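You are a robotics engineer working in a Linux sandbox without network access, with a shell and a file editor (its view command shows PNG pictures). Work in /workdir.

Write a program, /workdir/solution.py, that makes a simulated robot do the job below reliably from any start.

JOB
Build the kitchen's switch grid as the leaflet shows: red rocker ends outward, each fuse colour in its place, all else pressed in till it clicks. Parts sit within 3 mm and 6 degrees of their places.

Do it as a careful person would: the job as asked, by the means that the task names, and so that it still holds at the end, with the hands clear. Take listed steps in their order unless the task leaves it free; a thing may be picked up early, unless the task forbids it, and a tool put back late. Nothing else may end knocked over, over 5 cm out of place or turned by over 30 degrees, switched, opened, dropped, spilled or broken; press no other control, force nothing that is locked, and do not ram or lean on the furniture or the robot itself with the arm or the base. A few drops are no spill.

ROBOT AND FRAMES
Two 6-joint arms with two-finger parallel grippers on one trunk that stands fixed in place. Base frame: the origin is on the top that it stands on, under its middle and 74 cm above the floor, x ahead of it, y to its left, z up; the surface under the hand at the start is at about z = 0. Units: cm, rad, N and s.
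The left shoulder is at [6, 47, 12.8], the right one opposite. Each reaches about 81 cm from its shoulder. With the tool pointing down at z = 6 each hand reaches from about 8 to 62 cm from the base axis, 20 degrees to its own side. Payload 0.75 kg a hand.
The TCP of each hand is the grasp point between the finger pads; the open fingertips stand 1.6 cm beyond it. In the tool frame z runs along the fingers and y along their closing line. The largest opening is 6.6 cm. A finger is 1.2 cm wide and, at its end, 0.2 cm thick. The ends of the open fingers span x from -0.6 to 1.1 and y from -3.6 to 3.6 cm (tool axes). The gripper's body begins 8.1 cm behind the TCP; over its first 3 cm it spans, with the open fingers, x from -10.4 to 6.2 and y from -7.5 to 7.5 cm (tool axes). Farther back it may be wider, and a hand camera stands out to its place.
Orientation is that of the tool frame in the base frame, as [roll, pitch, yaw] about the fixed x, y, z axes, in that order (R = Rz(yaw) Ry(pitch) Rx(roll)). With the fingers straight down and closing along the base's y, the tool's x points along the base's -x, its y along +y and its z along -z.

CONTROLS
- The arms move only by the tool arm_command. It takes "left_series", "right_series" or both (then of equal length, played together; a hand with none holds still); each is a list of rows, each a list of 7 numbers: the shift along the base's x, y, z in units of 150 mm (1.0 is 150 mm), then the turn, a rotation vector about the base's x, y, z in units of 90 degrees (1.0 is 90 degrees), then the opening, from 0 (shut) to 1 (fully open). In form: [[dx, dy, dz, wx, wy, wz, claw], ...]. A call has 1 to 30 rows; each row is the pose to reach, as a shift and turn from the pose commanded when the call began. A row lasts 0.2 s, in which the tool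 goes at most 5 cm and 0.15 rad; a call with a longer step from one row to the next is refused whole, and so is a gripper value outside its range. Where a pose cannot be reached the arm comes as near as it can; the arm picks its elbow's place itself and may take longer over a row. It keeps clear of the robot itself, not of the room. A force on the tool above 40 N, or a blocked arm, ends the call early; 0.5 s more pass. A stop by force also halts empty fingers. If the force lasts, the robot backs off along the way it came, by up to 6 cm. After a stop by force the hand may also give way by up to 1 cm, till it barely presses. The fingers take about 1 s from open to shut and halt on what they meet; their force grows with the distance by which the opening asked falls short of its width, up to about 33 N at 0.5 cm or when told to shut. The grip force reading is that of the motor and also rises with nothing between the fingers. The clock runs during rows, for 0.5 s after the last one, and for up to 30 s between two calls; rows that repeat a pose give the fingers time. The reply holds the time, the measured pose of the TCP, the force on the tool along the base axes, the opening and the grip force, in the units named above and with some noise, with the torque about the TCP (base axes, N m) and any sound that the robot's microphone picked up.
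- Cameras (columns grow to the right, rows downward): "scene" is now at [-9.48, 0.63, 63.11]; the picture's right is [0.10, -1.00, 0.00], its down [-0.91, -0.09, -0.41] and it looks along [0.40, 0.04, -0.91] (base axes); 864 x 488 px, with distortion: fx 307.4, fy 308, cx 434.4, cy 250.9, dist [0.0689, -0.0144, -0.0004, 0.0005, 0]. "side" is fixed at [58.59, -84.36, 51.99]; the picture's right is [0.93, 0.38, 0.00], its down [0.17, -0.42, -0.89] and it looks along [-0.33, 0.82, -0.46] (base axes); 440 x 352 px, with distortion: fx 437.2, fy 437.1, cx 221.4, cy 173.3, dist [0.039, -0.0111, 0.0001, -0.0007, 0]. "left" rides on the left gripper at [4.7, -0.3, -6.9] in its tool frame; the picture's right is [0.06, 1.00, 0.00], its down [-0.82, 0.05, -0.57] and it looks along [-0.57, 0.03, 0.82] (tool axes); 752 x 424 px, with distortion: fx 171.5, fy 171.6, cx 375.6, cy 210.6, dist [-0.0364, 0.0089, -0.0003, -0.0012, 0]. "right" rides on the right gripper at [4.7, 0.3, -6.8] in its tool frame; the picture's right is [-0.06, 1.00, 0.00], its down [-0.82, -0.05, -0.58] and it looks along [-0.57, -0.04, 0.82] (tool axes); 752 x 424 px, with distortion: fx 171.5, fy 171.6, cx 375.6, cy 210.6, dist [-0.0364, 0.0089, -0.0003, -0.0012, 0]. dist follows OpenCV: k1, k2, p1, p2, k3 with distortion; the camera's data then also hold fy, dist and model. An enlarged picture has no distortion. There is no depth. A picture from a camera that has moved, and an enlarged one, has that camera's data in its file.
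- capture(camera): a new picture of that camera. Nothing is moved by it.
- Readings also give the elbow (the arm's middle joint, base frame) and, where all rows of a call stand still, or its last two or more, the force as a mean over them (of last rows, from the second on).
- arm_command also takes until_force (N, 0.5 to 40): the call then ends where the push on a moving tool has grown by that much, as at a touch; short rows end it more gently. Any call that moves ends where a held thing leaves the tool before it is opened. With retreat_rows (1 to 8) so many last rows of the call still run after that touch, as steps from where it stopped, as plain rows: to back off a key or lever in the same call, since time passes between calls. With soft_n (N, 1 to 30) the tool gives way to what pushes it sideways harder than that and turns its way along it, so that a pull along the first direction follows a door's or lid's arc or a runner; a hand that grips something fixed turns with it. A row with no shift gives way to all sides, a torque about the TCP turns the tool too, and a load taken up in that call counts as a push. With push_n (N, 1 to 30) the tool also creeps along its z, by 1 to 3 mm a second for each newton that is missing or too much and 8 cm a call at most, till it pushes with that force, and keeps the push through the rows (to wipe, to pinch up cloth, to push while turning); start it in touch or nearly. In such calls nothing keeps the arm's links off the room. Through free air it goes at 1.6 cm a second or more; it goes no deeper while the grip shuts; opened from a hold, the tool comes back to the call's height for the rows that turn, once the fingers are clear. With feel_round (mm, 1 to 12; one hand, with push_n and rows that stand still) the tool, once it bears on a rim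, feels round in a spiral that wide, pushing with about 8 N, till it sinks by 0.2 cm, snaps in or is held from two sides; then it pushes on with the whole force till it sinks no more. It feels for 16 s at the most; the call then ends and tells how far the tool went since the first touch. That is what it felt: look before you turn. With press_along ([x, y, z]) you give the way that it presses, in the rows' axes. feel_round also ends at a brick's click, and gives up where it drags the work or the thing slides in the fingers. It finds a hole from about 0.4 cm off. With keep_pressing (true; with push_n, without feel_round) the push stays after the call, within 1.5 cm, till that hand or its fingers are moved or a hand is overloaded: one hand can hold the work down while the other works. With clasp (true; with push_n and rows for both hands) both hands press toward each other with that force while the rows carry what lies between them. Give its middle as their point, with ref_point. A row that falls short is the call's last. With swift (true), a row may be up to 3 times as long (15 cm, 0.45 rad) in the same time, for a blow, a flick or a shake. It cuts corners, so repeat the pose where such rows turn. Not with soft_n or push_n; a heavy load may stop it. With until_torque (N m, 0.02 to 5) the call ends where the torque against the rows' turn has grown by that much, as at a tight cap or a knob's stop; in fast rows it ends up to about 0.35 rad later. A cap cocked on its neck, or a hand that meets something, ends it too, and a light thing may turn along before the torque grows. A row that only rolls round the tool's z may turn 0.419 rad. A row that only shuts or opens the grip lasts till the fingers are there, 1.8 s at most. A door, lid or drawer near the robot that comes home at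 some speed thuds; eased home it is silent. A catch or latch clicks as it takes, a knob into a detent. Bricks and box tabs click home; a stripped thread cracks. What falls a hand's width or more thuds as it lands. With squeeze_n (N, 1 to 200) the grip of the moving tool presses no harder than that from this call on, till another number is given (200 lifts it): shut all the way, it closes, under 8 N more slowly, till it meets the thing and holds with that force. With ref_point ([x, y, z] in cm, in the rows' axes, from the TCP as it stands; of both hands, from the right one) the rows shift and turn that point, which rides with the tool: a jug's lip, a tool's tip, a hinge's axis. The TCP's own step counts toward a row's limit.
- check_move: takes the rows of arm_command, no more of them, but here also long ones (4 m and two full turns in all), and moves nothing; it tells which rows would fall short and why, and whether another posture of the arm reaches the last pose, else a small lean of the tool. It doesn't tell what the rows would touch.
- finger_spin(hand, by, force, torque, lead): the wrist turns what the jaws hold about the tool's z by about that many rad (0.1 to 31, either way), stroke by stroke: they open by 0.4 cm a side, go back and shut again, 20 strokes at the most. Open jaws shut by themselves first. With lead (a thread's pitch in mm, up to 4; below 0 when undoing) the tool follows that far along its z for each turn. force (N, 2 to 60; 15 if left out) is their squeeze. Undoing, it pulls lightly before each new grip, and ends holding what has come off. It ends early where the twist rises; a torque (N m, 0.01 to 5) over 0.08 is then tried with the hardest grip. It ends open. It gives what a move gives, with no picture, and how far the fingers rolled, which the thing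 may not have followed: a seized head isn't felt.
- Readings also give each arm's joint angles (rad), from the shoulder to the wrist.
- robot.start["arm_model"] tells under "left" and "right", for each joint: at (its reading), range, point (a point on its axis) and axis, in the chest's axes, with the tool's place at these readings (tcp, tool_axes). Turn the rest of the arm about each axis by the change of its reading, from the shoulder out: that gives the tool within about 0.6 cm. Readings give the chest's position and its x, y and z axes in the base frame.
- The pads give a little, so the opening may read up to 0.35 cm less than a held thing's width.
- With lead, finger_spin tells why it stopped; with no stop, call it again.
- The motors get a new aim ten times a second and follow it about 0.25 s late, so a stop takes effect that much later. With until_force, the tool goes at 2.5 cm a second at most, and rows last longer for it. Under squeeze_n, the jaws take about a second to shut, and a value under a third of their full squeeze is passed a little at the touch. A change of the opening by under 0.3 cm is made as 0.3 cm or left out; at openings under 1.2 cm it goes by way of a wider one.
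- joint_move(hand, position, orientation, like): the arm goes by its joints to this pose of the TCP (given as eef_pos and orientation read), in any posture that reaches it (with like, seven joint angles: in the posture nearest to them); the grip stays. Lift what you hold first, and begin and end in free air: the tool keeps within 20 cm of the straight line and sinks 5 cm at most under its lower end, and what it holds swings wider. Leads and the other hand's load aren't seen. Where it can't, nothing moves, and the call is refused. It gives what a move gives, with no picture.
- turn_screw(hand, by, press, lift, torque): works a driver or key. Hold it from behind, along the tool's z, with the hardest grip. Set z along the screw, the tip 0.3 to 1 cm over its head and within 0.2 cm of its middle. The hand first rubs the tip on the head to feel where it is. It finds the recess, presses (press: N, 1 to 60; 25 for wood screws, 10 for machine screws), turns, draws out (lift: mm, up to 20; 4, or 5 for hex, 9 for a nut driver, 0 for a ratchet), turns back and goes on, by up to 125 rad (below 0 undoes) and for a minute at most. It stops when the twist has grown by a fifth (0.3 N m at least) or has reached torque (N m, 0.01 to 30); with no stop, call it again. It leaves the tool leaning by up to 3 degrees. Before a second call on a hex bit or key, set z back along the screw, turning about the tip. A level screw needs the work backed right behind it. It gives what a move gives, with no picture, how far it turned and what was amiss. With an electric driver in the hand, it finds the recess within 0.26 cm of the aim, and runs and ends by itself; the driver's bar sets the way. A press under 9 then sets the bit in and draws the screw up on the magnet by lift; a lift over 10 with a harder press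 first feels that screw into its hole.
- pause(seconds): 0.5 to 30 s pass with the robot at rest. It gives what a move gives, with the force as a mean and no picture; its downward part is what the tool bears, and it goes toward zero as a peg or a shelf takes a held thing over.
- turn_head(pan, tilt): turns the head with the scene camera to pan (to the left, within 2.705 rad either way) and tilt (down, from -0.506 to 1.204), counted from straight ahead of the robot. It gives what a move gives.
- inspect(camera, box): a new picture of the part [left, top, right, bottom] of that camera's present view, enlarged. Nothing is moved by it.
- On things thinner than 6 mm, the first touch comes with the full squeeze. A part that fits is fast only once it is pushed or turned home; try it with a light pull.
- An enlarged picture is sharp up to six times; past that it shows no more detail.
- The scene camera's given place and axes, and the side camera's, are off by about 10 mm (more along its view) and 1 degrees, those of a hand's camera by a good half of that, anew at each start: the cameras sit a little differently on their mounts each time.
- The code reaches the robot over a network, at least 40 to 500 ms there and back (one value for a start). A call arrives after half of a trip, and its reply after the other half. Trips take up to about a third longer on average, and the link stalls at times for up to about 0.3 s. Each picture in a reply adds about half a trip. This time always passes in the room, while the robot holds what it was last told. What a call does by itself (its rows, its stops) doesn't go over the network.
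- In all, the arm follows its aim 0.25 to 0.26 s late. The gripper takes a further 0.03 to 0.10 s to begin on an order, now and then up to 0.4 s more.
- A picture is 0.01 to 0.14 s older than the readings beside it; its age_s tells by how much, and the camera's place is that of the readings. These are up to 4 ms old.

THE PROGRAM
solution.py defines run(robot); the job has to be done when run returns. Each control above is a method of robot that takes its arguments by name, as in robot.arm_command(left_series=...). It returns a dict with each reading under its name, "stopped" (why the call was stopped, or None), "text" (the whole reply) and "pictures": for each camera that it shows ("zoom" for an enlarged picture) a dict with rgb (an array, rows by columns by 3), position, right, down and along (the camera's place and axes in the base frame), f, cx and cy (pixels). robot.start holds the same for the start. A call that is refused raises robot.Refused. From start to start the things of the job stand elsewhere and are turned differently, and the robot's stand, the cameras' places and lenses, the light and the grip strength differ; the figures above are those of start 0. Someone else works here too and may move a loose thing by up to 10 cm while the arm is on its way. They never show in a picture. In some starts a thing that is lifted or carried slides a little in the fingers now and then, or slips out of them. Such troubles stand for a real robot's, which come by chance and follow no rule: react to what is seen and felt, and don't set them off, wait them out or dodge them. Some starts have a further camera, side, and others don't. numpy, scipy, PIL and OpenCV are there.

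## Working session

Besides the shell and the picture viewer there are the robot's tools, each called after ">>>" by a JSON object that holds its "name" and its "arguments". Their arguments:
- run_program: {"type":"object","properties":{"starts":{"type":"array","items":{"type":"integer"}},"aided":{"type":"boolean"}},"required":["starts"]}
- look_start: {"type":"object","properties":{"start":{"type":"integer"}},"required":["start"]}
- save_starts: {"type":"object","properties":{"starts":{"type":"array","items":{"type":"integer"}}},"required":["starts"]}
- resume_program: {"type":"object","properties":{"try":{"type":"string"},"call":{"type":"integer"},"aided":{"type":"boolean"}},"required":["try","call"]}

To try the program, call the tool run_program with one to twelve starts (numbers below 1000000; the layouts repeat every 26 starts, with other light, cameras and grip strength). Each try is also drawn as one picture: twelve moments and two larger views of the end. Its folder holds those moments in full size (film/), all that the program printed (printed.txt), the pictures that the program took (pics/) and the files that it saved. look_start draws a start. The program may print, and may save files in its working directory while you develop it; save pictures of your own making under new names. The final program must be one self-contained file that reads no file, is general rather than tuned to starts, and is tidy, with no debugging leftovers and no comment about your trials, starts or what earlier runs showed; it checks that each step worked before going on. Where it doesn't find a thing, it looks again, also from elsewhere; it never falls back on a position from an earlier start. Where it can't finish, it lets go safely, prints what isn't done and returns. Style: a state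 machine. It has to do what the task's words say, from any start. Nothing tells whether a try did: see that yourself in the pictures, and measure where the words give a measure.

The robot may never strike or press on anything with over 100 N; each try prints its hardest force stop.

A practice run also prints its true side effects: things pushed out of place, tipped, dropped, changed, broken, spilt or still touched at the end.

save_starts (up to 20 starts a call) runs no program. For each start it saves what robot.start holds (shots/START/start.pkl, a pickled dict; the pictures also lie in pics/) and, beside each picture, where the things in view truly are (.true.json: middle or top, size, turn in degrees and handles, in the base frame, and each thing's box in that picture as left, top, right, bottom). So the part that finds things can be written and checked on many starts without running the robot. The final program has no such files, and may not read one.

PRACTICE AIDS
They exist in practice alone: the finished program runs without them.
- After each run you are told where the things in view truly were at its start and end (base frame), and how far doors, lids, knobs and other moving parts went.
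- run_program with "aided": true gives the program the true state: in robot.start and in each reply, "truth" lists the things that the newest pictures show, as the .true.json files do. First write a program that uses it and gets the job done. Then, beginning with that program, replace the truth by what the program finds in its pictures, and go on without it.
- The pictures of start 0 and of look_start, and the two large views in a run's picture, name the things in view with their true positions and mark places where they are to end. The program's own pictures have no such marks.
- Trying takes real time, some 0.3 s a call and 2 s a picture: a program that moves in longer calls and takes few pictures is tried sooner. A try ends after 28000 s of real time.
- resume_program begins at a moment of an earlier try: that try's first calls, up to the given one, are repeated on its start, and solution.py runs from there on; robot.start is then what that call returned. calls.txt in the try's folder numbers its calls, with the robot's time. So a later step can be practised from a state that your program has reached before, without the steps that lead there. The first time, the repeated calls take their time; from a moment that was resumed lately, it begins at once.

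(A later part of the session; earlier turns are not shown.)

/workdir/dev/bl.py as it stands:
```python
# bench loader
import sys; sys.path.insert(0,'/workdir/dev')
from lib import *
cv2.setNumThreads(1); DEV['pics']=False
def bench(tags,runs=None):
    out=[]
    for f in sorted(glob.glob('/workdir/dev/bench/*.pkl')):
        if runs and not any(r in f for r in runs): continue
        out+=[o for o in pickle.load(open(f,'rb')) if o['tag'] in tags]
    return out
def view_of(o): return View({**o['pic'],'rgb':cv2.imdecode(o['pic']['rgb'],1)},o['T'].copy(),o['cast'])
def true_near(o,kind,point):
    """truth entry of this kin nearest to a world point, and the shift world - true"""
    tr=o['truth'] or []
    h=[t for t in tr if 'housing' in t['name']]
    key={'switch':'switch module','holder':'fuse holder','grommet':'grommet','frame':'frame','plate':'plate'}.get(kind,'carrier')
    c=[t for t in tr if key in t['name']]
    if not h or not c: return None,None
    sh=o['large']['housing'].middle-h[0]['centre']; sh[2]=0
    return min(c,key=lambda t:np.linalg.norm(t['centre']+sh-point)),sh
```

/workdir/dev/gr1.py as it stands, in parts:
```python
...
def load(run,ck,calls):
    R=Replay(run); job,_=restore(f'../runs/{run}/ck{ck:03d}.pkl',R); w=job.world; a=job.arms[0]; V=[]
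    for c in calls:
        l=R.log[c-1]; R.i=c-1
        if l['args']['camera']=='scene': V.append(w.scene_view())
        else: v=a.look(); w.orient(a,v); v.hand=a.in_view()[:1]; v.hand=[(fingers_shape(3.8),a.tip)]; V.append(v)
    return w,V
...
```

```bash
cd /workdir/dev; while pgrep -f dump.py >/dev/null; do sleep 3; done; export OMP_NUM_THREADS=1; (python h6.py 016 017_start52 017_start53 &  python h6.py 017_start55 017_start56 017_start59 017_start6; wait); cat > h7.py <<'EOF'
import pickle,glob,numpy as np
np.set_printoptions(precision=2,suppress=True,linewidth=200)
R=[r for f in glob.glob('/tmp/h6_*.pkl') for r in pickle.load(open(f,'rb'))]
def old(r):
    k=1+r['sup'][1:].argmax()
    return k if (r['sup'][0]<0.45 or np.linalg.norm(r['rel'][0][3:])>0.04) and r['sup'][k]>1.2*r['sup'][0]+0.05 else 0
def total(a,b,w=0):
    def f(r):
        s=r['sup']*r['n']*r['spacing']+w*r['gain']; k=1+s[1:].argmax(); return k if s[k]>s[0]+(a-1)*abs(s[0])+b else 0
    return f
def mixed(a,p):
    def f(r):
        s=r['sup']*r['n']**p; k=1+s[1:].argmax(); return k if s[k]>a*s[0] else 0
    return f
S={'first':lambda r:0,'old':old,'t1.2':total(1.2,0),'t1.1':total(1.1,0),'t1.3':total(1.3,0),'t1.1g':total(1.1,0,1),'t1.15g2':total(1.15,0,2),'t1.05g2':total(1.05,0,2),'m.5':mixed(1.25,.5),'oracle':lambda r:np.abs(r['lean']-r['tilt']).argmin()}
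for kinds in (('switch','holder'),('red fuse','brown fuse','black fuse'),('grommet',),('frame',)):
    print(kinds)
    Q=[r for r in R if r['kind'] in kinds]
    for name,f in S.items():
        e=np.array([(abs(r['lean'][f(r)]-r['tilt']),10*abs(r['mid'][f(r)][2]-r['c'][2])) for r in Q])
        print('  %-8s'%name,len(Q),'tilt>3: %d >6: %d'%((e[:,0]>3).sum(),(e[:,0]>6).sum()),'z>1.5: %d >2.5: %d'%((e[:,1]>1.5).sum(),(e[:,1]>2.5).sum()),np.percentile(e,[50,90],axis=0).ravel())
f=S['t1.1g']
for r in R:
    k=f(r)
    if r['seat'] and (abs(r['lean'][k]-r['tilt'])>3 or abs(r['mid'][k][2]-r['c'][2])>0.22): print(r['run'],r['call'],r['kind'],'true',r['tilt'],'prior %.0f dz %.1f'%(r['prior'][0],10*(r['prior'][1][2]-r['c'][2])),'k',k,'dz %.1f'%(10*(r['mid'][k][2]-r['c'][2])),r['lean'].round(0),(r['sup']*r['n']).round(0))
EOF
python h7.py
```

```text
267
338
('switch', 'holder')
  first    366 tilt>3: 39 >6: 32 z>1.5: 93 >2.5: 18 [0.62 0.92 4.01 2.01]
  old      366 tilt>3: 28 >6: 24 z>1.5: 75 >2.5: 9 [0.62 0.87 1.8  1.82]
  t1.2     366 tilt>3: 18 >6: 7 z>1.5: 72 >2.5: 7 [0.63 0.88 1.55 1.81]
  t1.1     366 tilt>3: 23 >6: 10 z>1.5: 73 >2.5: 8 [0.64 0.88 1.69 1.81]
  t1.3     366 tilt>3: 15 >6: 9 z>1.5: 73 >2.5: 6 [0.61 0.87 1.52 1.81]
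  t1.1g    366 tilt>3: 23 >6: 10 z>1.5: 73 >2.5: 8 [0.64 0.88 1.73 1.81]
  t1.15g2  366 tilt>3: 17 >6: 9 z>1.5: 72 >2.5: 6 [0.63 0.88 1.56 1.81]
  t1.05g2  366 tilt>3: 28 >6: 15 z>1.5: 76 >2.5: 8 [0.64 0.88 1.84 1.82]
  m.5      366 tilt>3: 17 >6: 9 z>1.5: 73 >2.5: 6 [0.63 0.88 1.56 1.82]
  oracle   366 tilt>3: 4 >6: 0 z>1.5: 106 >2.5: 43 [0.26 0.82 1.03 2.66]
('red fuse', 'brown fuse', 'black fuse')
  first    132 tilt>3: 16 >6: 10 z>1.5: 18 >2.5: 16 [0.69 0.62 4.98 6.14]
  old      132 tilt>3: 13 >6: 9 z>1.5: 18 >2.5: 16 [0.66 0.62 2.39 4.92]
  t1.2     132 tilt>3: 12 >6: 10 z>1.5: 18 >2.5: 15 [0.66 0.62 2.38 4.92]
  t1.1     132 tilt>3: 12 >6: 10 z>1.5: 26 >2.5: 17 [0.65 0.71 2.38 4.92]
  t1.3     132 tilt>3: 12 >6: 10 z>1.5: 18 >2.5: 15 [0.66 0.62 2.38 4.92]
  t1.1g    132 tilt>3: 13 >6: 11 z>1.5: 24 >2.5: 17 [0.65 0.66 2.39 4.92]
  t1.15g2  132 tilt>3: 13 >6: 11 z>1.5: 19 >2.5: 15 [0.67 0.63 2.39 4.92]
  t1.05g2  132 tilt>3: 13 >6: 11 z>1.5: 32 >2.5: 18 [0.66 0.74 2.39 4.92]
  m.5      132 tilt>3: 12 >6: 10 z>1.5: 18 >2.5: 15 [0.66 0.62 2.38 4.92]
  oracle   132 tilt>3: 5 >6: 1 z>1.5: 50 >2.5: 29 [0.21 1.14 1.05 5.89]
('grommet',)
  first    69 tilt>3: 5 >6: 4 z>1.5: 1 >2.5: 0 [0.33 0.38 1.41 1.16]
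  old      69 tilt>3: 5 >6: 4 z>1.5: 1 >2.5: 0 [0.33 0.36 1.37 0.97]
  t1.2     69 tilt>3: 6 >6: 5 z>1.5: 1 >2.5: 0 [0.34 0.36 1.74 0.96]
  t1.1     69 tilt>3: 11 >6: 10 z>1.5: 1 >2.5: 0 [ 0.41  0.36 19.16  1.11]
  t1.3     69 tilt>3: 5 >6: 4 z>1.5: 1 >2.5: 0 [0.34 0.36 1.44 0.96]
  t1.1g    69 tilt>3: 9 >6: 8 z>1.5: 1 >2.5: 0 [0.41 0.35 9.67 0.96]
  t1.15g2  69 tilt>3: 5 >6: 4 z>1.5: 1 >2.5: 0 [0.34 0.36 1.44 0.96]
  t1.05g2  69 tilt>3: 11 >6: 10 z>1.5: 1 >2.5: 0 [ 0.41  0.35 19.1   0.96]
  m.5      69 tilt>3: 5 >6: 4 z>1.5: 1 >2.5: 0 [0.34 0.36 1.44 0.96]
  oracle   69 tilt>3: 3 >6: 3 z>1.5: 17 >2.5: 5 [0.21 0.62 0.72 2.05]
('frame',)
  first    38 tilt>3: 3 >6: 2 z>1.5: 0 >2.5: 0 [0.35 0.22 1.3  0.54]
  old      38 tilt>3: 0 >6: 0 z>1.5: 0 >2.5: 0 [0.34 0.22 0.52 0.55]
  t1.2     38 tilt>3: 0 >6: 0 z>1.5: 0 >2.5: 0 [0.34 0.22 0.52 0.55]
  t1.1     38 tilt>3: 0 >6: 0 z>1.5: 0 >2.5: 0 [0.34 0.22 0.52 0.55]
  t1.3     38 tilt>3: 0 >6: 0 z>1.5: 0 >2.5: 0 [0.34 0.22 0.52 0.55]
  t1.1g    38 tilt>3: 0 >6: 0 z>1.5: 0 >2.5: 0 [0.34 0.22 0.52 0.55]
  t1.15g2  38 tilt>3: 0 >6: 0 z>1.5: 0 >2.5: 0 [0.34 0.22 0.52 0.55]
  t1.05g2  38 tilt>3: 0 >6: 0 z>1.5: 0 >2.5: 0 [0.34 0.22 0.52 0.55]
  m.5      38 tilt>3: 0 >6: 0 z>1.5: 0 >2.5: 0 [0.34 0.22 0.52 0.55]
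  oracle   38 tilt>3: 0 >6: 0 z>1.5: 1 >2.5: 1 [0.27 0.27 0.44 0.74]
55 83 switch true 1 prior 1 dz -1.1 k 8 dz -2.4 [ 1.  1.  1.  1.  1. 20. 10.  9. 18.] [74. 34. 24. 66. 75. 41. 56. 62. 83.]
55 155 switch true 23 prior 9 dz -1.2 k 8 dz -1.9 [ 8.  6. 10.  8.  9. 13.  2. 19. 28.] [ 59.  65.  51.  56.  58.  43.  58.  80. 120.]
55 157 switch true 21 prior 7 dz -0.4 k 8 dz -1.0 [ 7.  4.  8.  7.  7. 14.  4. 18. 26.] [ 56.  57.  51.  58.  55.  41.  44.  73. 106.]
55 255 switch true 1 prior 13 dz -1.1 k 8 dz -1.4 [13. 16. 13. 16. 13. 33. 24.  1.  6.] [66. 58. 66. 63. 47. 29. 57. 77. 87.]
55 257 switch true 1 prior 14 dz -1.2 k 8 dz -2.3 [14. 16. 14. 17. 14. 35. 25.  3.  4.] [63. 57. 62. 58. 51. 44. 62. 70. 91.]
59 38 grommet true 7 prior 0 dz 0.4 k 5 dz 0.6 [ 1.  1.  0.  0.  1. 21.  9.  8. 19.] [46. 44. 46. 45. 42. 56. 49. 42. 31.]
59 40 grommet true 6 prior 1 dz -0.0 k 0 dz -0.1 [ 1.  0.  0.  1.  0. 20.  8.  9. 20.] [41. 38. 38. 39. 36. 40. 43. 39. 28.]
61 56 grommet true 0 prior 0 dz -0.5 k 5 dz -0.0 [ 0.  0.  0.  0.  0. 20.  9.  8. 20.] [29. 18. 14. 28. 16. 35. 23. 23. 16.]
61 95 switch true 1 prior 1 dz -0.1 k 7 dz -1.4 [ 0.  2.  3.  0.  0. 19.  8.  7. 18.] [101. 103.  68.  97.  99.  78.  58. 125.  72.]
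62 153 switch true 2 prior 12 dz -0.3 k 8 dz -1.1 [12. 15.  9. 11. 12. 31. 22.  0.  7.] [ 58.  62.  62.  58.  68.  64.  80.  96. 117.]
62 235 switch true 16 prior 8 dz -2.5 k 7 dz -2.3 [ 8.  5. 10.  7.  8. 11.  4. 17. 27.] [ 57.  61.  82.  55.  63.  62.  86. 112. 105.]
62 251 switch true 22 prior 10 dz -2.6 k 8 dz -1.8 [ 9.  8. 10.  8.  9.  8.  3. 20. 28.] [49. 52. 56. 57. 65. 61. 74. 73. 95.]
62 253 switch true 22 prior 9 dz -2.7 k 8 dz -2.0 [ 6.  7.  9.  8.  8.  9.  2. 18. 28.] [59. 50. 58. 53. 66. 63. 73. 73. 96.]
57 195 switch true 1 prior 1 dz -1.5 k 0 dz -2.6 [ 1.  2.  1.  1.  1. 20.  9.  8. 20.] [96. 57. 47. 90. 95. 53. 78. 50. 68.]
57 197 switch true 0 prior 0 dz -1.5 k 0 dz -2.7 [ 0.  1.  1.  1.  0. 21.  9.  9. 19.] [97. 53. 50. 87. 98. 56. 78. 61. 64.]
63 141 switch true 1 prior 0 dz -1.9 k 0 dz -2.6 [ 1.  1.  3.  1.  1. 21.  9. 14. 22.] [102.  56.  75.  96. 103.  62.  77. 110.  97.]
63 143 switch true 1 prior 1 dz -1.8 k 7 dz -3.1 [ 1.  1.  2.  1.  3. 21.  9.  7. 21.] [100.  57.  80.  99.  80.  56.  80. 126.  71.]
63 145 switch true 6 prior 6 dz -1.0 k 7 dz -2.3 [ 6.  6.  8.  6.  6. 28. 16.  0. 11.] [ 93.  55.  73.  89.  96.  58.  77. 120.  68.]
63 385 brown fuse true 1 prior 1 dz -0.2 k 4 dz -2.9 [ 1.  1.  0.  0.  1. 19.  7.  9. 20.] [49. 54. 17. 33. 53. 17. 34. 34. 24.]
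63 436 red fuse true 2 prior 1 dz 0.3 k 4 dz -3.1 [ 1.  1.  2.  1.  3. 20.  8.  8. 20.] [39. 13. 41. 29. 47. 11. 24. 33. 14.]
67 37 grommet true 0 prior 0 dz -0.1 k 5 dz -0.3 [ 0.  0.  1.  1.  0. 20.  8.  8. 20.] [48. 48. 50. 50. 43. 54. 43. 47. 30.]
67 84 switch true 1 prior 1 dz -1.4 k 0 dz -2.6 [ 1.  1.  3.  2.  1. 20.  8.  9. 19.] [120.  52.  82. 121. 119.  60.  78.  88.  66.]
67 109 switch true 0 prior 1 dz -0.6 k 0 dz -2.5 [ 1.  1.  1.  1.  1. 23.  9.  6. 21.] [92. 47. 85. 74. 96. 74. 56. 74. 73.]
67 145 switch true 1 prior 0 dz -0.4 k 0 dz -2.3 [ 0.  1.  1.  1.  1. 20.  8.  9. 18.] [101.  49.  45.  96. 103.  56.  59.  86.  83.]
67 180 switch true 1 prior 1 dz -0.6 k 0 dz -2.2 [ 1.  1.  1.  1.  1. 19.  8.  8. 19.] [88. 51. 49. 82. 90. 81. 61. 82. 76.]
67 182 switch true 19 prior 19 dz -0.4 k 0 dz -2.3 [19. 19. 21. 19. 19.  3. 12. 27. 38.] [123.  59.  71. 122. 125.  64.  62. 106.  96.]
67 184 switch true 19 prior 19 dz -0.8 k 7 dz -2.8 [18. 21. 19. 20. 19.  4. 12. 25. 39.] [ 90.  76.  60.  82.  89.  71.  76. 115.  67.]
67 188 switch true 2 prior 2 dz -0.6 k 7 dz -2.9 [ 2.  2.  2.  1.  1. 20. 10.  5. 18.] [ 84.  50.  46.  85.  85.  80.  59. 101.  75.]
67 334 brown fuse true 6 prior 0 dz -6.7 k 7 dz -6.6 [ 0.  0.  0.  1.  0. 20.  9.  6. 20.] [13.  1.  2. 16. 12. 13. 16. 35. 12.]
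67 336 brown fuse true 11 prior 6 dz -7.1 k 7 dz -7.2 [ 6.  6.  6.  6.  6. 26. 15.  1. 14.] [11.  3.  3. 16.  9. 11. 14. 24. 12.]
67 338 brown fuse true 11 prior 6 dz -7.1 k 7 dz -7.3 [ 6.  6.  6.  6.  5. 26. 14.  1. 14.] [11.  3.  3. 14. 10. 15. 13. 28.  6.]
67 343 brown fuse true 12 prior 6 dz -8.1 k 7 dz -8.0 [ 6.  6.  6.  6.  6. 26. 15.  2. 14.] [ 6.  2.  2.  9.  8.  7. 10. 14. 13.]
67 345 brown fuse true 14 prior 7 dz -7.5 k 7 dz -7.5 [ 7.  7.  7.  7.  7. 27. 16.  1. 13.] [11.  3.  1. 16. 10. 15. 15. 22.  6.]
67 350 brown fuse true 14 prior 6 dz -8.0 k 7 dz -8.1 [ 6.  6.  6.  6.  5. 25. 14.  1. 14.] [10.  2.  2.  7.  9. 14. 11. 28. 11.]
67 352 brown fuse true 15 prior 7 dz -8.2 k 7 dz -8.3 [ 7.  7.  7.  7.  7. 27. 16.  1. 13.] [ 5.  3.  1.  6.  4. 11.  7. 14.  9.]
67 357 brown fuse true 15 prior 6 dz -8.2 k 7 dz -8.3 [ 6.  6.  6.  6.  6. 26. 14.  1. 14.] [10.  2.  2.  5.  9. 13. 10. 26.  4.]
67 359 brown fuse true 15 prior 6 dz -7.7 k 7 dz -7.8 [ 7.  6.  6.  7.  6. 26. 15.  1. 12.] [11.  3.  2. 13. 10. 15. 12. 28. 20.]
67 392 red fuse true 5 prior 0 dz 0.7 k 0 dz 0.1 [ 1.  0.  0.  0.  1. 19.  9.  9. 20.] [16. 13. 17.  5. 14. 16. 16. 10.  8.]
67 394 red fuse true 5 prior 0 dz 1.2 k 0 dz 0.5 [ 0.  0.  1.  0.  1. 20.  9.  8. 20.] [17. 13. 17. 13. 17. 15. 15. 11.  9.]
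68 130 switch true 1 prior 13 dz 1.9 k 0 dz -0.2 [15. 12. 11. 14. 15.  6.  3. 21. 33.] [88. 53. 78. 42. 90. 83. 81. 65. 52.]
68 132 switch true 1 prior 14 dz 1.8 k 6 dz -1.0 [14. 12. 14. 14. 13.  5.  5. 22. 33.] [69. 54. 51. 49. 75. 84. 83. 78. 44.]
68 157 switch true 1 prior 1 dz -0.9 k 7 dz -3.3 [ 0.  1.  2.  0.  1. 21.  8.  7. 23.] [105.  53.  70.  99. 105.  68.  70. 117.  88.]
68 384 brown fuse true 21 prior 0 dz -7.3 k 8 dz -5.3 [ 1.  0.  1.  1.  1. 20.  9.  9. 22.] [27.  9. 18. 33. 21.  7. 17. 33. 61.]
68 386 brown fuse true 21 prior 1 dz -7.5 k 8 dz -5.0 [ 1.  1.  1.  0.  0. 20. 10.  9. 21.] [25. 12. 18. 33. 20. 10. 17. 40. 47.]
52 77 grommet true 1 prior 0 dz -1.1 k 5 dz -0.6 [ 0.  1.  0.  0.  1. 20.  8.  8. 20.] [49. 45. 52. 54. 43. 57. 43. 36. 26.]
52 121 switch true 0 prior 1 dz 1.1 k 7 dz -1.0 [ 1.  1.  2.  1.  0. 19.  8.  5. 19.] [ 97.  48.  43.  85.  95.  53.  75. 114.  73.]
52 123 switch true 1 prior 1 dz 0.5 k 7 dz -1.8 [ 0.  2.  1.  1.  0. 18.  8.  8. 19.] [ 97.  50.  74.  86.  94.  56.  74. 113.  74.]
52 282 switch true 0 prior 0 dz -0.2 k 8 dz -0.7 [ 0.  1.  0.  1.  0. 21.  6.  8. 21.] [ 92.  63.  43. 100.  89.  73.  61.  76. 107.]
53 201 switch true 6 prior 1 dz 2.1 k 8 dz 1.0 [ 1.  1.  1.  2.  2. 21.  9.  8. 19.] [47. 32. 31. 47. 62. 35. 47. 43. 89.]
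53 203 switch true 21 prior 18 dz 1.6 k 4 dz -2.3 [21. 15. 19. 20. 20. 38. 26.  9.  1.] [70. 60. 33. 65. 91. 50. 65. 45. 57.]
```

```bash
cd /workdir; wc -l src/*.py
```

```text
   191 src/a_geometry.py
   145 src/b_things.py
   199 src/c_vision.py
   258 src/d_search.py
    67 src/e_chain.py
   258 src/f_arm.py
   375 src/g_world.py
   316 src/h_plan.py
   504 src/i_job.py
  2313 total
```

```bash
cd /workdir; cat dev/head.txt src/a_geometry.py src/b_things.py
```

```text
"""Builds the switch grid: grommets, frame, switches, fuse holders, fuse carriers and cover plate, in this order.

Everything is found by fitting its shape to pictures. A planner picks arm and grip, and stands a part up on the
table first where it cannot be put in as it lies. The state machine is the class Job, at the end of the file."""

import collections
import contextlib
import functools
import itertools

import cv2
import numpy as np
from scipy.spatial.transform import Rotation

# ---------------------------------------------------------------- poses (4 x 4, cm)

EX, EY, EZ = np.eye(3)


def unit(v):
    return v / np.maximum(np.linalg.norm(v, axis=-1, keepdims=True), 1e-12)


def rot(vector):
    return cv2.Rodrigues(np.asarray(vector, float))[0]


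def rotvec(R):
    return Rotation.from_matrix(R).as_rotvec()


def pose(position=(0, 0, 0), R=None):
    T = np.eye(4)
    T[:3, 3] = position
    if R is not None:
        T[:3, :3] = R
    return T


def turn(axis, angle):
    return pose(R=rot(axis * angle))


def inv(T):
    return pose(-T[:3, :3].T @ T[:3, 3], T[:3, :3].T)


def apply(T, points):
    return np.asarray(points) @ T[:3, :3].T + T[:3, 3]


def shifted(T, shift):
    return pose(T[:3, 3] + shift, T[:3, :3])


def nudged(T, step):
    """T shifted by step[:3] and turned about its own origin by step[3:]."""
    return pose(T[:3, 3] + step[:3], rot(step[3:]) @ T[:3, :3])


def offset(A, B):
    """The step that nudges B to A."""
    return np.r_[A[:3, 3] - B[:3, 3], rotvec(A[:3, :3] @ B[:3, :3].T)]


def gap(A, B):
    """Distance and angle between two poses."""
    step = offset(A, B)
    return np.linalg.norm(step[:3]), np.linalg.norm(step[3:])


def heading(T):
    return np.arctan2(T[1, 0] - T[0, 1], T[0, 0] + T[1, 1])


def lean(T):
    return np.arccos(np.clip(T[2, 2], -1, 1))


def level(x, y, z, yaw=0.0):
    return pose((x, y, z), rot(EZ * yaw))


def raised(T, height):
    """One pose or many, shifted up."""
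    return T + np.outer((0, 0, height, 0), (0, 0, 0, 1))


def backed(T, distance):
    """One pose or many, shifted back along the own z."""
    return T @ pose((0, 0, -distance))


# ---------------------------------------------------------------- shapes

class Solid:
    """A convex body between two counter-clockwise rings of corners."""

    def __init__(self, low, high, colour):
        n = len(low)
        self.colour = colour
        self.corners = np.vstack([low, high]).astype(float)
        self.faces = [[i, (i + 1) % n, n + (i + 1) % n, n + i] for i in range(n)]
        self.faces += [list(range(n))[::-1], list(range(n, 2 * n))]
        rings = [self.corners[face] for face in self.faces]
        self.normals = unit(np.array([np.cross(r, np.roll(r, -1, 0)).sum(0) for r in rings]))
        self.offsets = (self.corners @ self.normals.T).max(0)
        self.edges = []
        for i in range(n):
            j = (i + 1) % n
            self.edges += [(i, j, i, n), (n + i, n + j, i, n + 1), (j, n + j, i, j)]

    def moved(self, T):
        low, high = np.split(apply(T, self.corners), 2)
        return Solid(low, high, self.colour)


def prism(outline, z0, z1, colour, top=None):
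    low, high = np.array(outline, float), np.array(outline if top is None else top, float)
    return Solid(np.c_[low, np.full(len(low), z0)], np.c_[high, np.full(len(high), z1)], colour)


def rectangle(x0, x1, y0, y1):
    return [(x0, y0), (x1, y0), (x1, y1), (x0, y1)]


def centred(width, length, x=0.0, y=0.0):
    return rectangle(x - width / 2, x + width / 2, y - length / 2, y + length / 2)


def circle(diameter, x=0.0, y=0.0, n=24):
    angles = np.arange(n) * 2 * np.pi / n
    return np.c_[x + diameter / 2 * np.cos(angles), y + diameter / 2 * np.sin(angles)]


def pierced(width, y0, y1, holes, z0, z1, colour):
    """Bars that make up a slab with rows of equal windows: holes is [(xs, y, width, length)]."""
    outlines, start = [], y0
    for xs, y, wide, long in holes:
        outlines.append(rectangle(-width / 2, width / 2, start, y - long / 2))
        sides = [-width / 2] + [x + s * wide / 2 for x in xs for s in (-1, 1)] + [width / 2]
        outlines += [rectangle(a, b, y - long / 2, y + long / 2) for a, b in zip(sides[::2], sides[1::2])]
        start = y + long / 2
    outlines.append(rectangle(-width / 2, width / 2, start, y1))
    return [prism(outline, z0, z1, colour) for outline in outlines]


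class Shape:
    """A union of convex solids, with sample points along its edges."""

    def __init__(self, solids, spacing=0.25):
        self.solids, self.spacing = solids, spacing
        self.corners = np.vstack([s.corners for s in solids])
        self.normals = np.vstack([s.normals for s in solids]).astype(np.float32)
        self.offsets = np.concatenate([s.offsets for s in solids]).astype(np.float32)
        self.first_face = np.cumsum([0] + [len(s.faces) for s in solids])[:-1]
        self.colours = np.array([s.colour for s in solids])
        self.solid_of = np.repeat(np.arange(len(solids)), [len(s.faces) for s in solids])
        self.low, self.high = self.corners.min(0), self.corners.max(0)
        self.middle = (self.low + self.high) / 2
        self.radius = np.linalg.norm(self.corners - self.middle, axis=1).max()

    def depths(self, points):
        """For each solid and point: about the distance between them, negative inside."""
        return np.maximum.reduceat(self.normals @ points.T.astype(np.float32) - self.offsets[:, None], self.first_face)

    def cast(self, eye, rays):
        """Where rays from the eye meet the shape: the length (inf for a miss) and the face."""
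        room = (self.offsets - self.normals @ eye.astype(np.float32))[:, None]
        rate = self.normals @ rays.T.astype(np.float32) + np.float32(1e-12)
        cross = room / rate
        enter = np.where(rate < 0, cross, -np.inf)
        first = np.maximum.reduceat(enter, self.first_face)
        last = np.minimum.reduceat(np.where(rate < 0, np.inf, cross), self.first_face)
        first[(first > last) | (first < 0)] = np.inf
        return first.min(0), np.where(self.solid_of[:, None] == first.argmin(0), enter, -np.inf).argmax(0)

    def edges(self):
        """Points, directions and both face normals; seams within one colour are left out."""
        rows = []
        for solid in self.solids:
            for a, b, f, g in solid.edges:
                line = solid.corners[b] - solid.corners[a]
                count = int(np.linalg.norm(line) / self.spacing + 0.7)
                points = solid.corners[a] + np.outer((np.arange(count) + 0.5) / max(count, 1), line)
                rest = np.r_[unit(line), solid.normals[f], solid.normals[g], solid.colour]
                rows.append(np.c_[points, np.tile(rest, (count, 1))])
        table = np.vstack(rows)
        points, along, n1, n2 = (table[:, k:k + 3] for k in (0, 3, 6, 9))
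        same = self.colours[:, None] == table[:, 12]
        keep = ~(self.depths(points + 0.01 * unit(n1 + n2)) < 0).any(0)
        for a, b in ((n1, n2), (n2, n1)):
            beyond = 0.02 * unit(a - b * (a * b).sum(1, keepdims=True)) - 0.004 * b
            keep &= ~((self.depths(points + beyond) < 0) & same).any(0)
        return [column[keep] for column in (points, along, n1, n2)]


# ---------------------------------------------------------------- the things of the job (cm)

MAT, WOOD, WHITE, GREY, SILVER, SLATE, BLACK, RED, BROWN, GOLD, HOLE, METAL, FINGER, SHADED, UNKNOWN = range(15)

COLUMNS = (-4.2, -1.4, 1.4, 4.2)     # x of the four ways in the housing's frame; the key corner is at +x, +y
ROW = 3.1                            # y of the switch row; the fuse row lies opposite
HOLES = (-3.4, 3.4)
FLOOR, POST_TOP, FRAME_TOP, RIM = 2.0, 5.6, 6.4, 6.7
BEZEL_TOP = 1.17                     # over the underside of a module's flange
BOARD_TOP = 1.2


def housing_shape():
    inside = 14.1
    solids = [prism(centred(18, 18), 0, 1.6, WOOD), prism(centred(inside, inside), 1.6, FLOOR, WHITE)]
    solids += pierced(14.6, -7.3, 7.3, [([0], 0, inside, inside)], 1.6, RIM, WHITE)
    solids += [prism(centred(1.4, 1.4, x, y), FLOOR, POST_TOP, WHITE) for x in (-6.35, 6.35) for y in (-6.35, 6.35)]
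    solids += [prism(circle(1.96, x), FLOOR - 0.01, FLOOR + 0.005, HOLE) for x in HOLES]
    solids.append(prism([(7.05, 5.95), (7.05, 7.05), (5.95, 7.05)], POST_TOP, FRAME_TOP, GOLD))
    return Shape(solids, 0.4)


def frame_shape():
    solids = pierced(13.9, -6.95, 6.95, [(COLUMNS, y, 2.3, 4.1) for y in (-ROW, ROW)], -0.8, 0, SLATE)
    solids[-1] = prism([(-6.95, 5.15), (6.95, 5.15), (6.95, 5.9), (5.9, 6.95), (-6.95, 6.95)], -0.8, 0, SLATE)
    stripe = prism([(6.6, 5.5), (6.75, 5.7), (5.7, 6.75), (5.5, 6.6)], 0, 0.01, GOLD)
    return Shape(solids + [stripe], 0.4)


def plate_shape():
    windows = [(COLUMNS, -ROW, 2.24, 2.7), (COLUMNS, ROW, 2.24, 3.52)]
    return Shape(pierced(14.8, -7.4, 7.4, windows, -0.55, 0, SILVER), 0.4)


def module_solids():
    solids = [prism(centred(1.9, 3.7), -2.4, -2.17, GREY, centred(2.2, 4.0)), prism(centred(2.2, 4.0), -2.17, 0, GREY),
              prism(centred(2.5, 4.6), 0, 0.25, WHITE)]
    for side, y in itertools.product((-1, 1), (-1.01, 1.01)):
        place = pose((1.1 * side, y, -1.725), rot(EY * side * np.pi / 2))
        solids.append(prism(circle(0.52, n=8), 0, 0.01, GOLD).moved(place))
    return solids


def switch_shape():
    rocker = pose((0, 0, 1.407), rot(EX * 0.126))
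    ends = [prism(rectangle(-0.75, 0.75, a, b), -0.4, 0, colour).moved(rocker)
            for a, b, colour in ((-1.135, 0.416, WHITE), (0.416, 1.135, RED))]
    return Shape(module_solids() + [prism(centred(2.1, 3.4), 0.25, BEZEL_TOP, WHITE)] + ends, 0.2)


def holder_shape():
    bezel = pierced(2.1, -1.275, 1.275, [([0], 0, 1.15, 1.7)], 0.25, BEZEL_TOP, WHITE)
    return Shape(module_solids() + bezel + [prism(centred(1.15, 1.7), 0.25, 0.5, HOLE)], 0.2)


def carrier_shape(colour):
    sideways = pose(R=np.array([EY, EZ, EX]).T)
    stem = [bar.moved(sideways) for bar in pierced(1.62, -2.35, 0, [([0], -1.1, 0.8, 2.15)], -0.51, 0.51, colour)]
    return Shape(stem + [prism(centred(0.65, 1.2), -2.6, -2.35, colour, centred(1.02, 1.62)),
                         prism(centred(1.35, 1.94), 0, 0.95, colour), prism(circle(0.5, n=6), -2.1, -0.1, METAL)], 0.15)


def grommet_shape():
    return Shape([prism(circle(1.5), -0.6, -0.35, BLACK, circle(1.9)), prism(circle(1.9), -0.35, 0, BLACK),
                  prism(circle(2.6), 0, 0.8, BLACK), prism(circle(2.6), 0.8, 0.9, BLACK, circle(2.4))], 0.3)


def switch_board_shape():
    return Shape([prism(centred(23, 28), 0, BOARD_TOP, WOOD)], 0.5)


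def fuse_board_shape():
    rack = pierced(20, -12.6, -9.8, [((-8.1, -2.7, 2.7, 8.1), -11.2, 1.16, 1.75)], BOARD_TOP, 2.4, WOOD)
    return Shape([prism(centred(23, 28), 0, BOARD_TOP, WOOD)] + rack, 0.5)


@functools.lru_cache(maxsize=64)
def fingers_shape(opening):
    """Two wedges in the tip frame: the tool's frame, moved to the middle between the finger ends."""
    solids = []
    for side in (-1, 1):
        root, tip = (rectangle(x0, x1, *sorted(side * (opening / 2 + y) for y in ys))
                     for x0, x1, *ys in ((-2.58, 1.57, 0.6, 2.81), (-0.5, 0.5, -0.01, 0.16)))
        solids.append(prism(root, -5.6, 0, FINGER, tip))
    return Shape(solids, 0.1)


FUSES = {'red fuse': RED, 'brown fuse': BROWN, 'black fuse': BLACK}
SHAPES = {'housing': housing_shape(), 'frame': frame_shape(), 'plate': plate_shape(), 'grommet': grommet_shape(),
          'switch board': switch_board_shape(), 'fuse board': fuse_board_shape(), 'switch': switch_shape(),
          'holder': holder_shape(), **{kind: carrier_shape(colour) for kind, colour in FUSES.items()}}
ARM_BASE = Shape([prism(circle(21.5), 0, 6, FINGER), prism(circle(19.5), 6, 18, FINGER)])
MAST = Shape([prism(circle(9, 3), 0, 9, FINGER), prism(circle(7, 1), 9, 40, FINGER)])
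STAND = Shape([prism(centred(12.5, 12.5), 0, 2.1, WOOD)])    # the rails under the frame and the plate
HALF_TURN = turn(EZ, np.pi)


class Thing:
    """Something on the table: its kind and its pose.

    sure tells whether a close look has shown the kind, measured whether one from above has shown the pose."""

    def __init__(self, kind, T, sure=False):
        self.kind, self.T, self.sure, self.measured = kind, T, sure, False

    @property
    def shape(self):
        return SHAPES[self.kind]

    @property
    def middle(self):
        return apply(self.T, self.shape.middle)

    def __iter__(self):
        return iter((self.shape, self.T))


class Seat:
    """Where a part belongs in the housing's frame.

    depth is how far the part travels once it has entered, play how high it may stand before it is pressed home,
    and stages are the heights at which it is lined up on its way down."""

    def __init__(self, kind, position, depth, play, stages, ways=1):
        self.kind, self.depth, self.play, self.stages = kind, depth, play, (*stages, depth + 0.35)
        self.poses = np.array([level(*position, 2 * np.pi * k / ways) for k in range(ways)])
        self.filled = False

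    def nearest(self, housing, T):
        """Of the poses that the part may have in this seat, the one that is turned most like T."""
        candidates = housing @ self.poses
        return candidates[(candidates[:, :3, :3] * T[:3, :3]).sum((1, 2)).argmax()]


def leaflet():
    """The steps of the job, each a list of seats."""
    fuses = ('brown fuse', 'red fuse', 'brown fuse', 'black fuse')
    return [[Seat('grommet', (x, 0, FLOOR), 0.6, 0.35, (6.2,), 24) for x in HOLES],
            [Seat('frame', (0, 0, FRAME_TOP), 1.1, 0.2, (3.4,))],
            [Seat('switch', (x, ROW, FRAME_TOP), 2.4, 0.9, (4.4,)) for x in COLUMNS],
            [Seat('holder', (x, -ROW, FRAME_TOP), 2.4, 0.9, (4.4,), 2) for x in COLUMNS],
            [Seat(kind, (x, -ROW, FRAME_TOP + BEZEL_TOP), 2.6, 0.45, (4.4,), 2) for kind, x in zip(fuses, COLUMNS)],
            [Seat('plate', (0, 0, RIM + 0.55), 0.87, 0.5, (3.9, 2.3))]]
```

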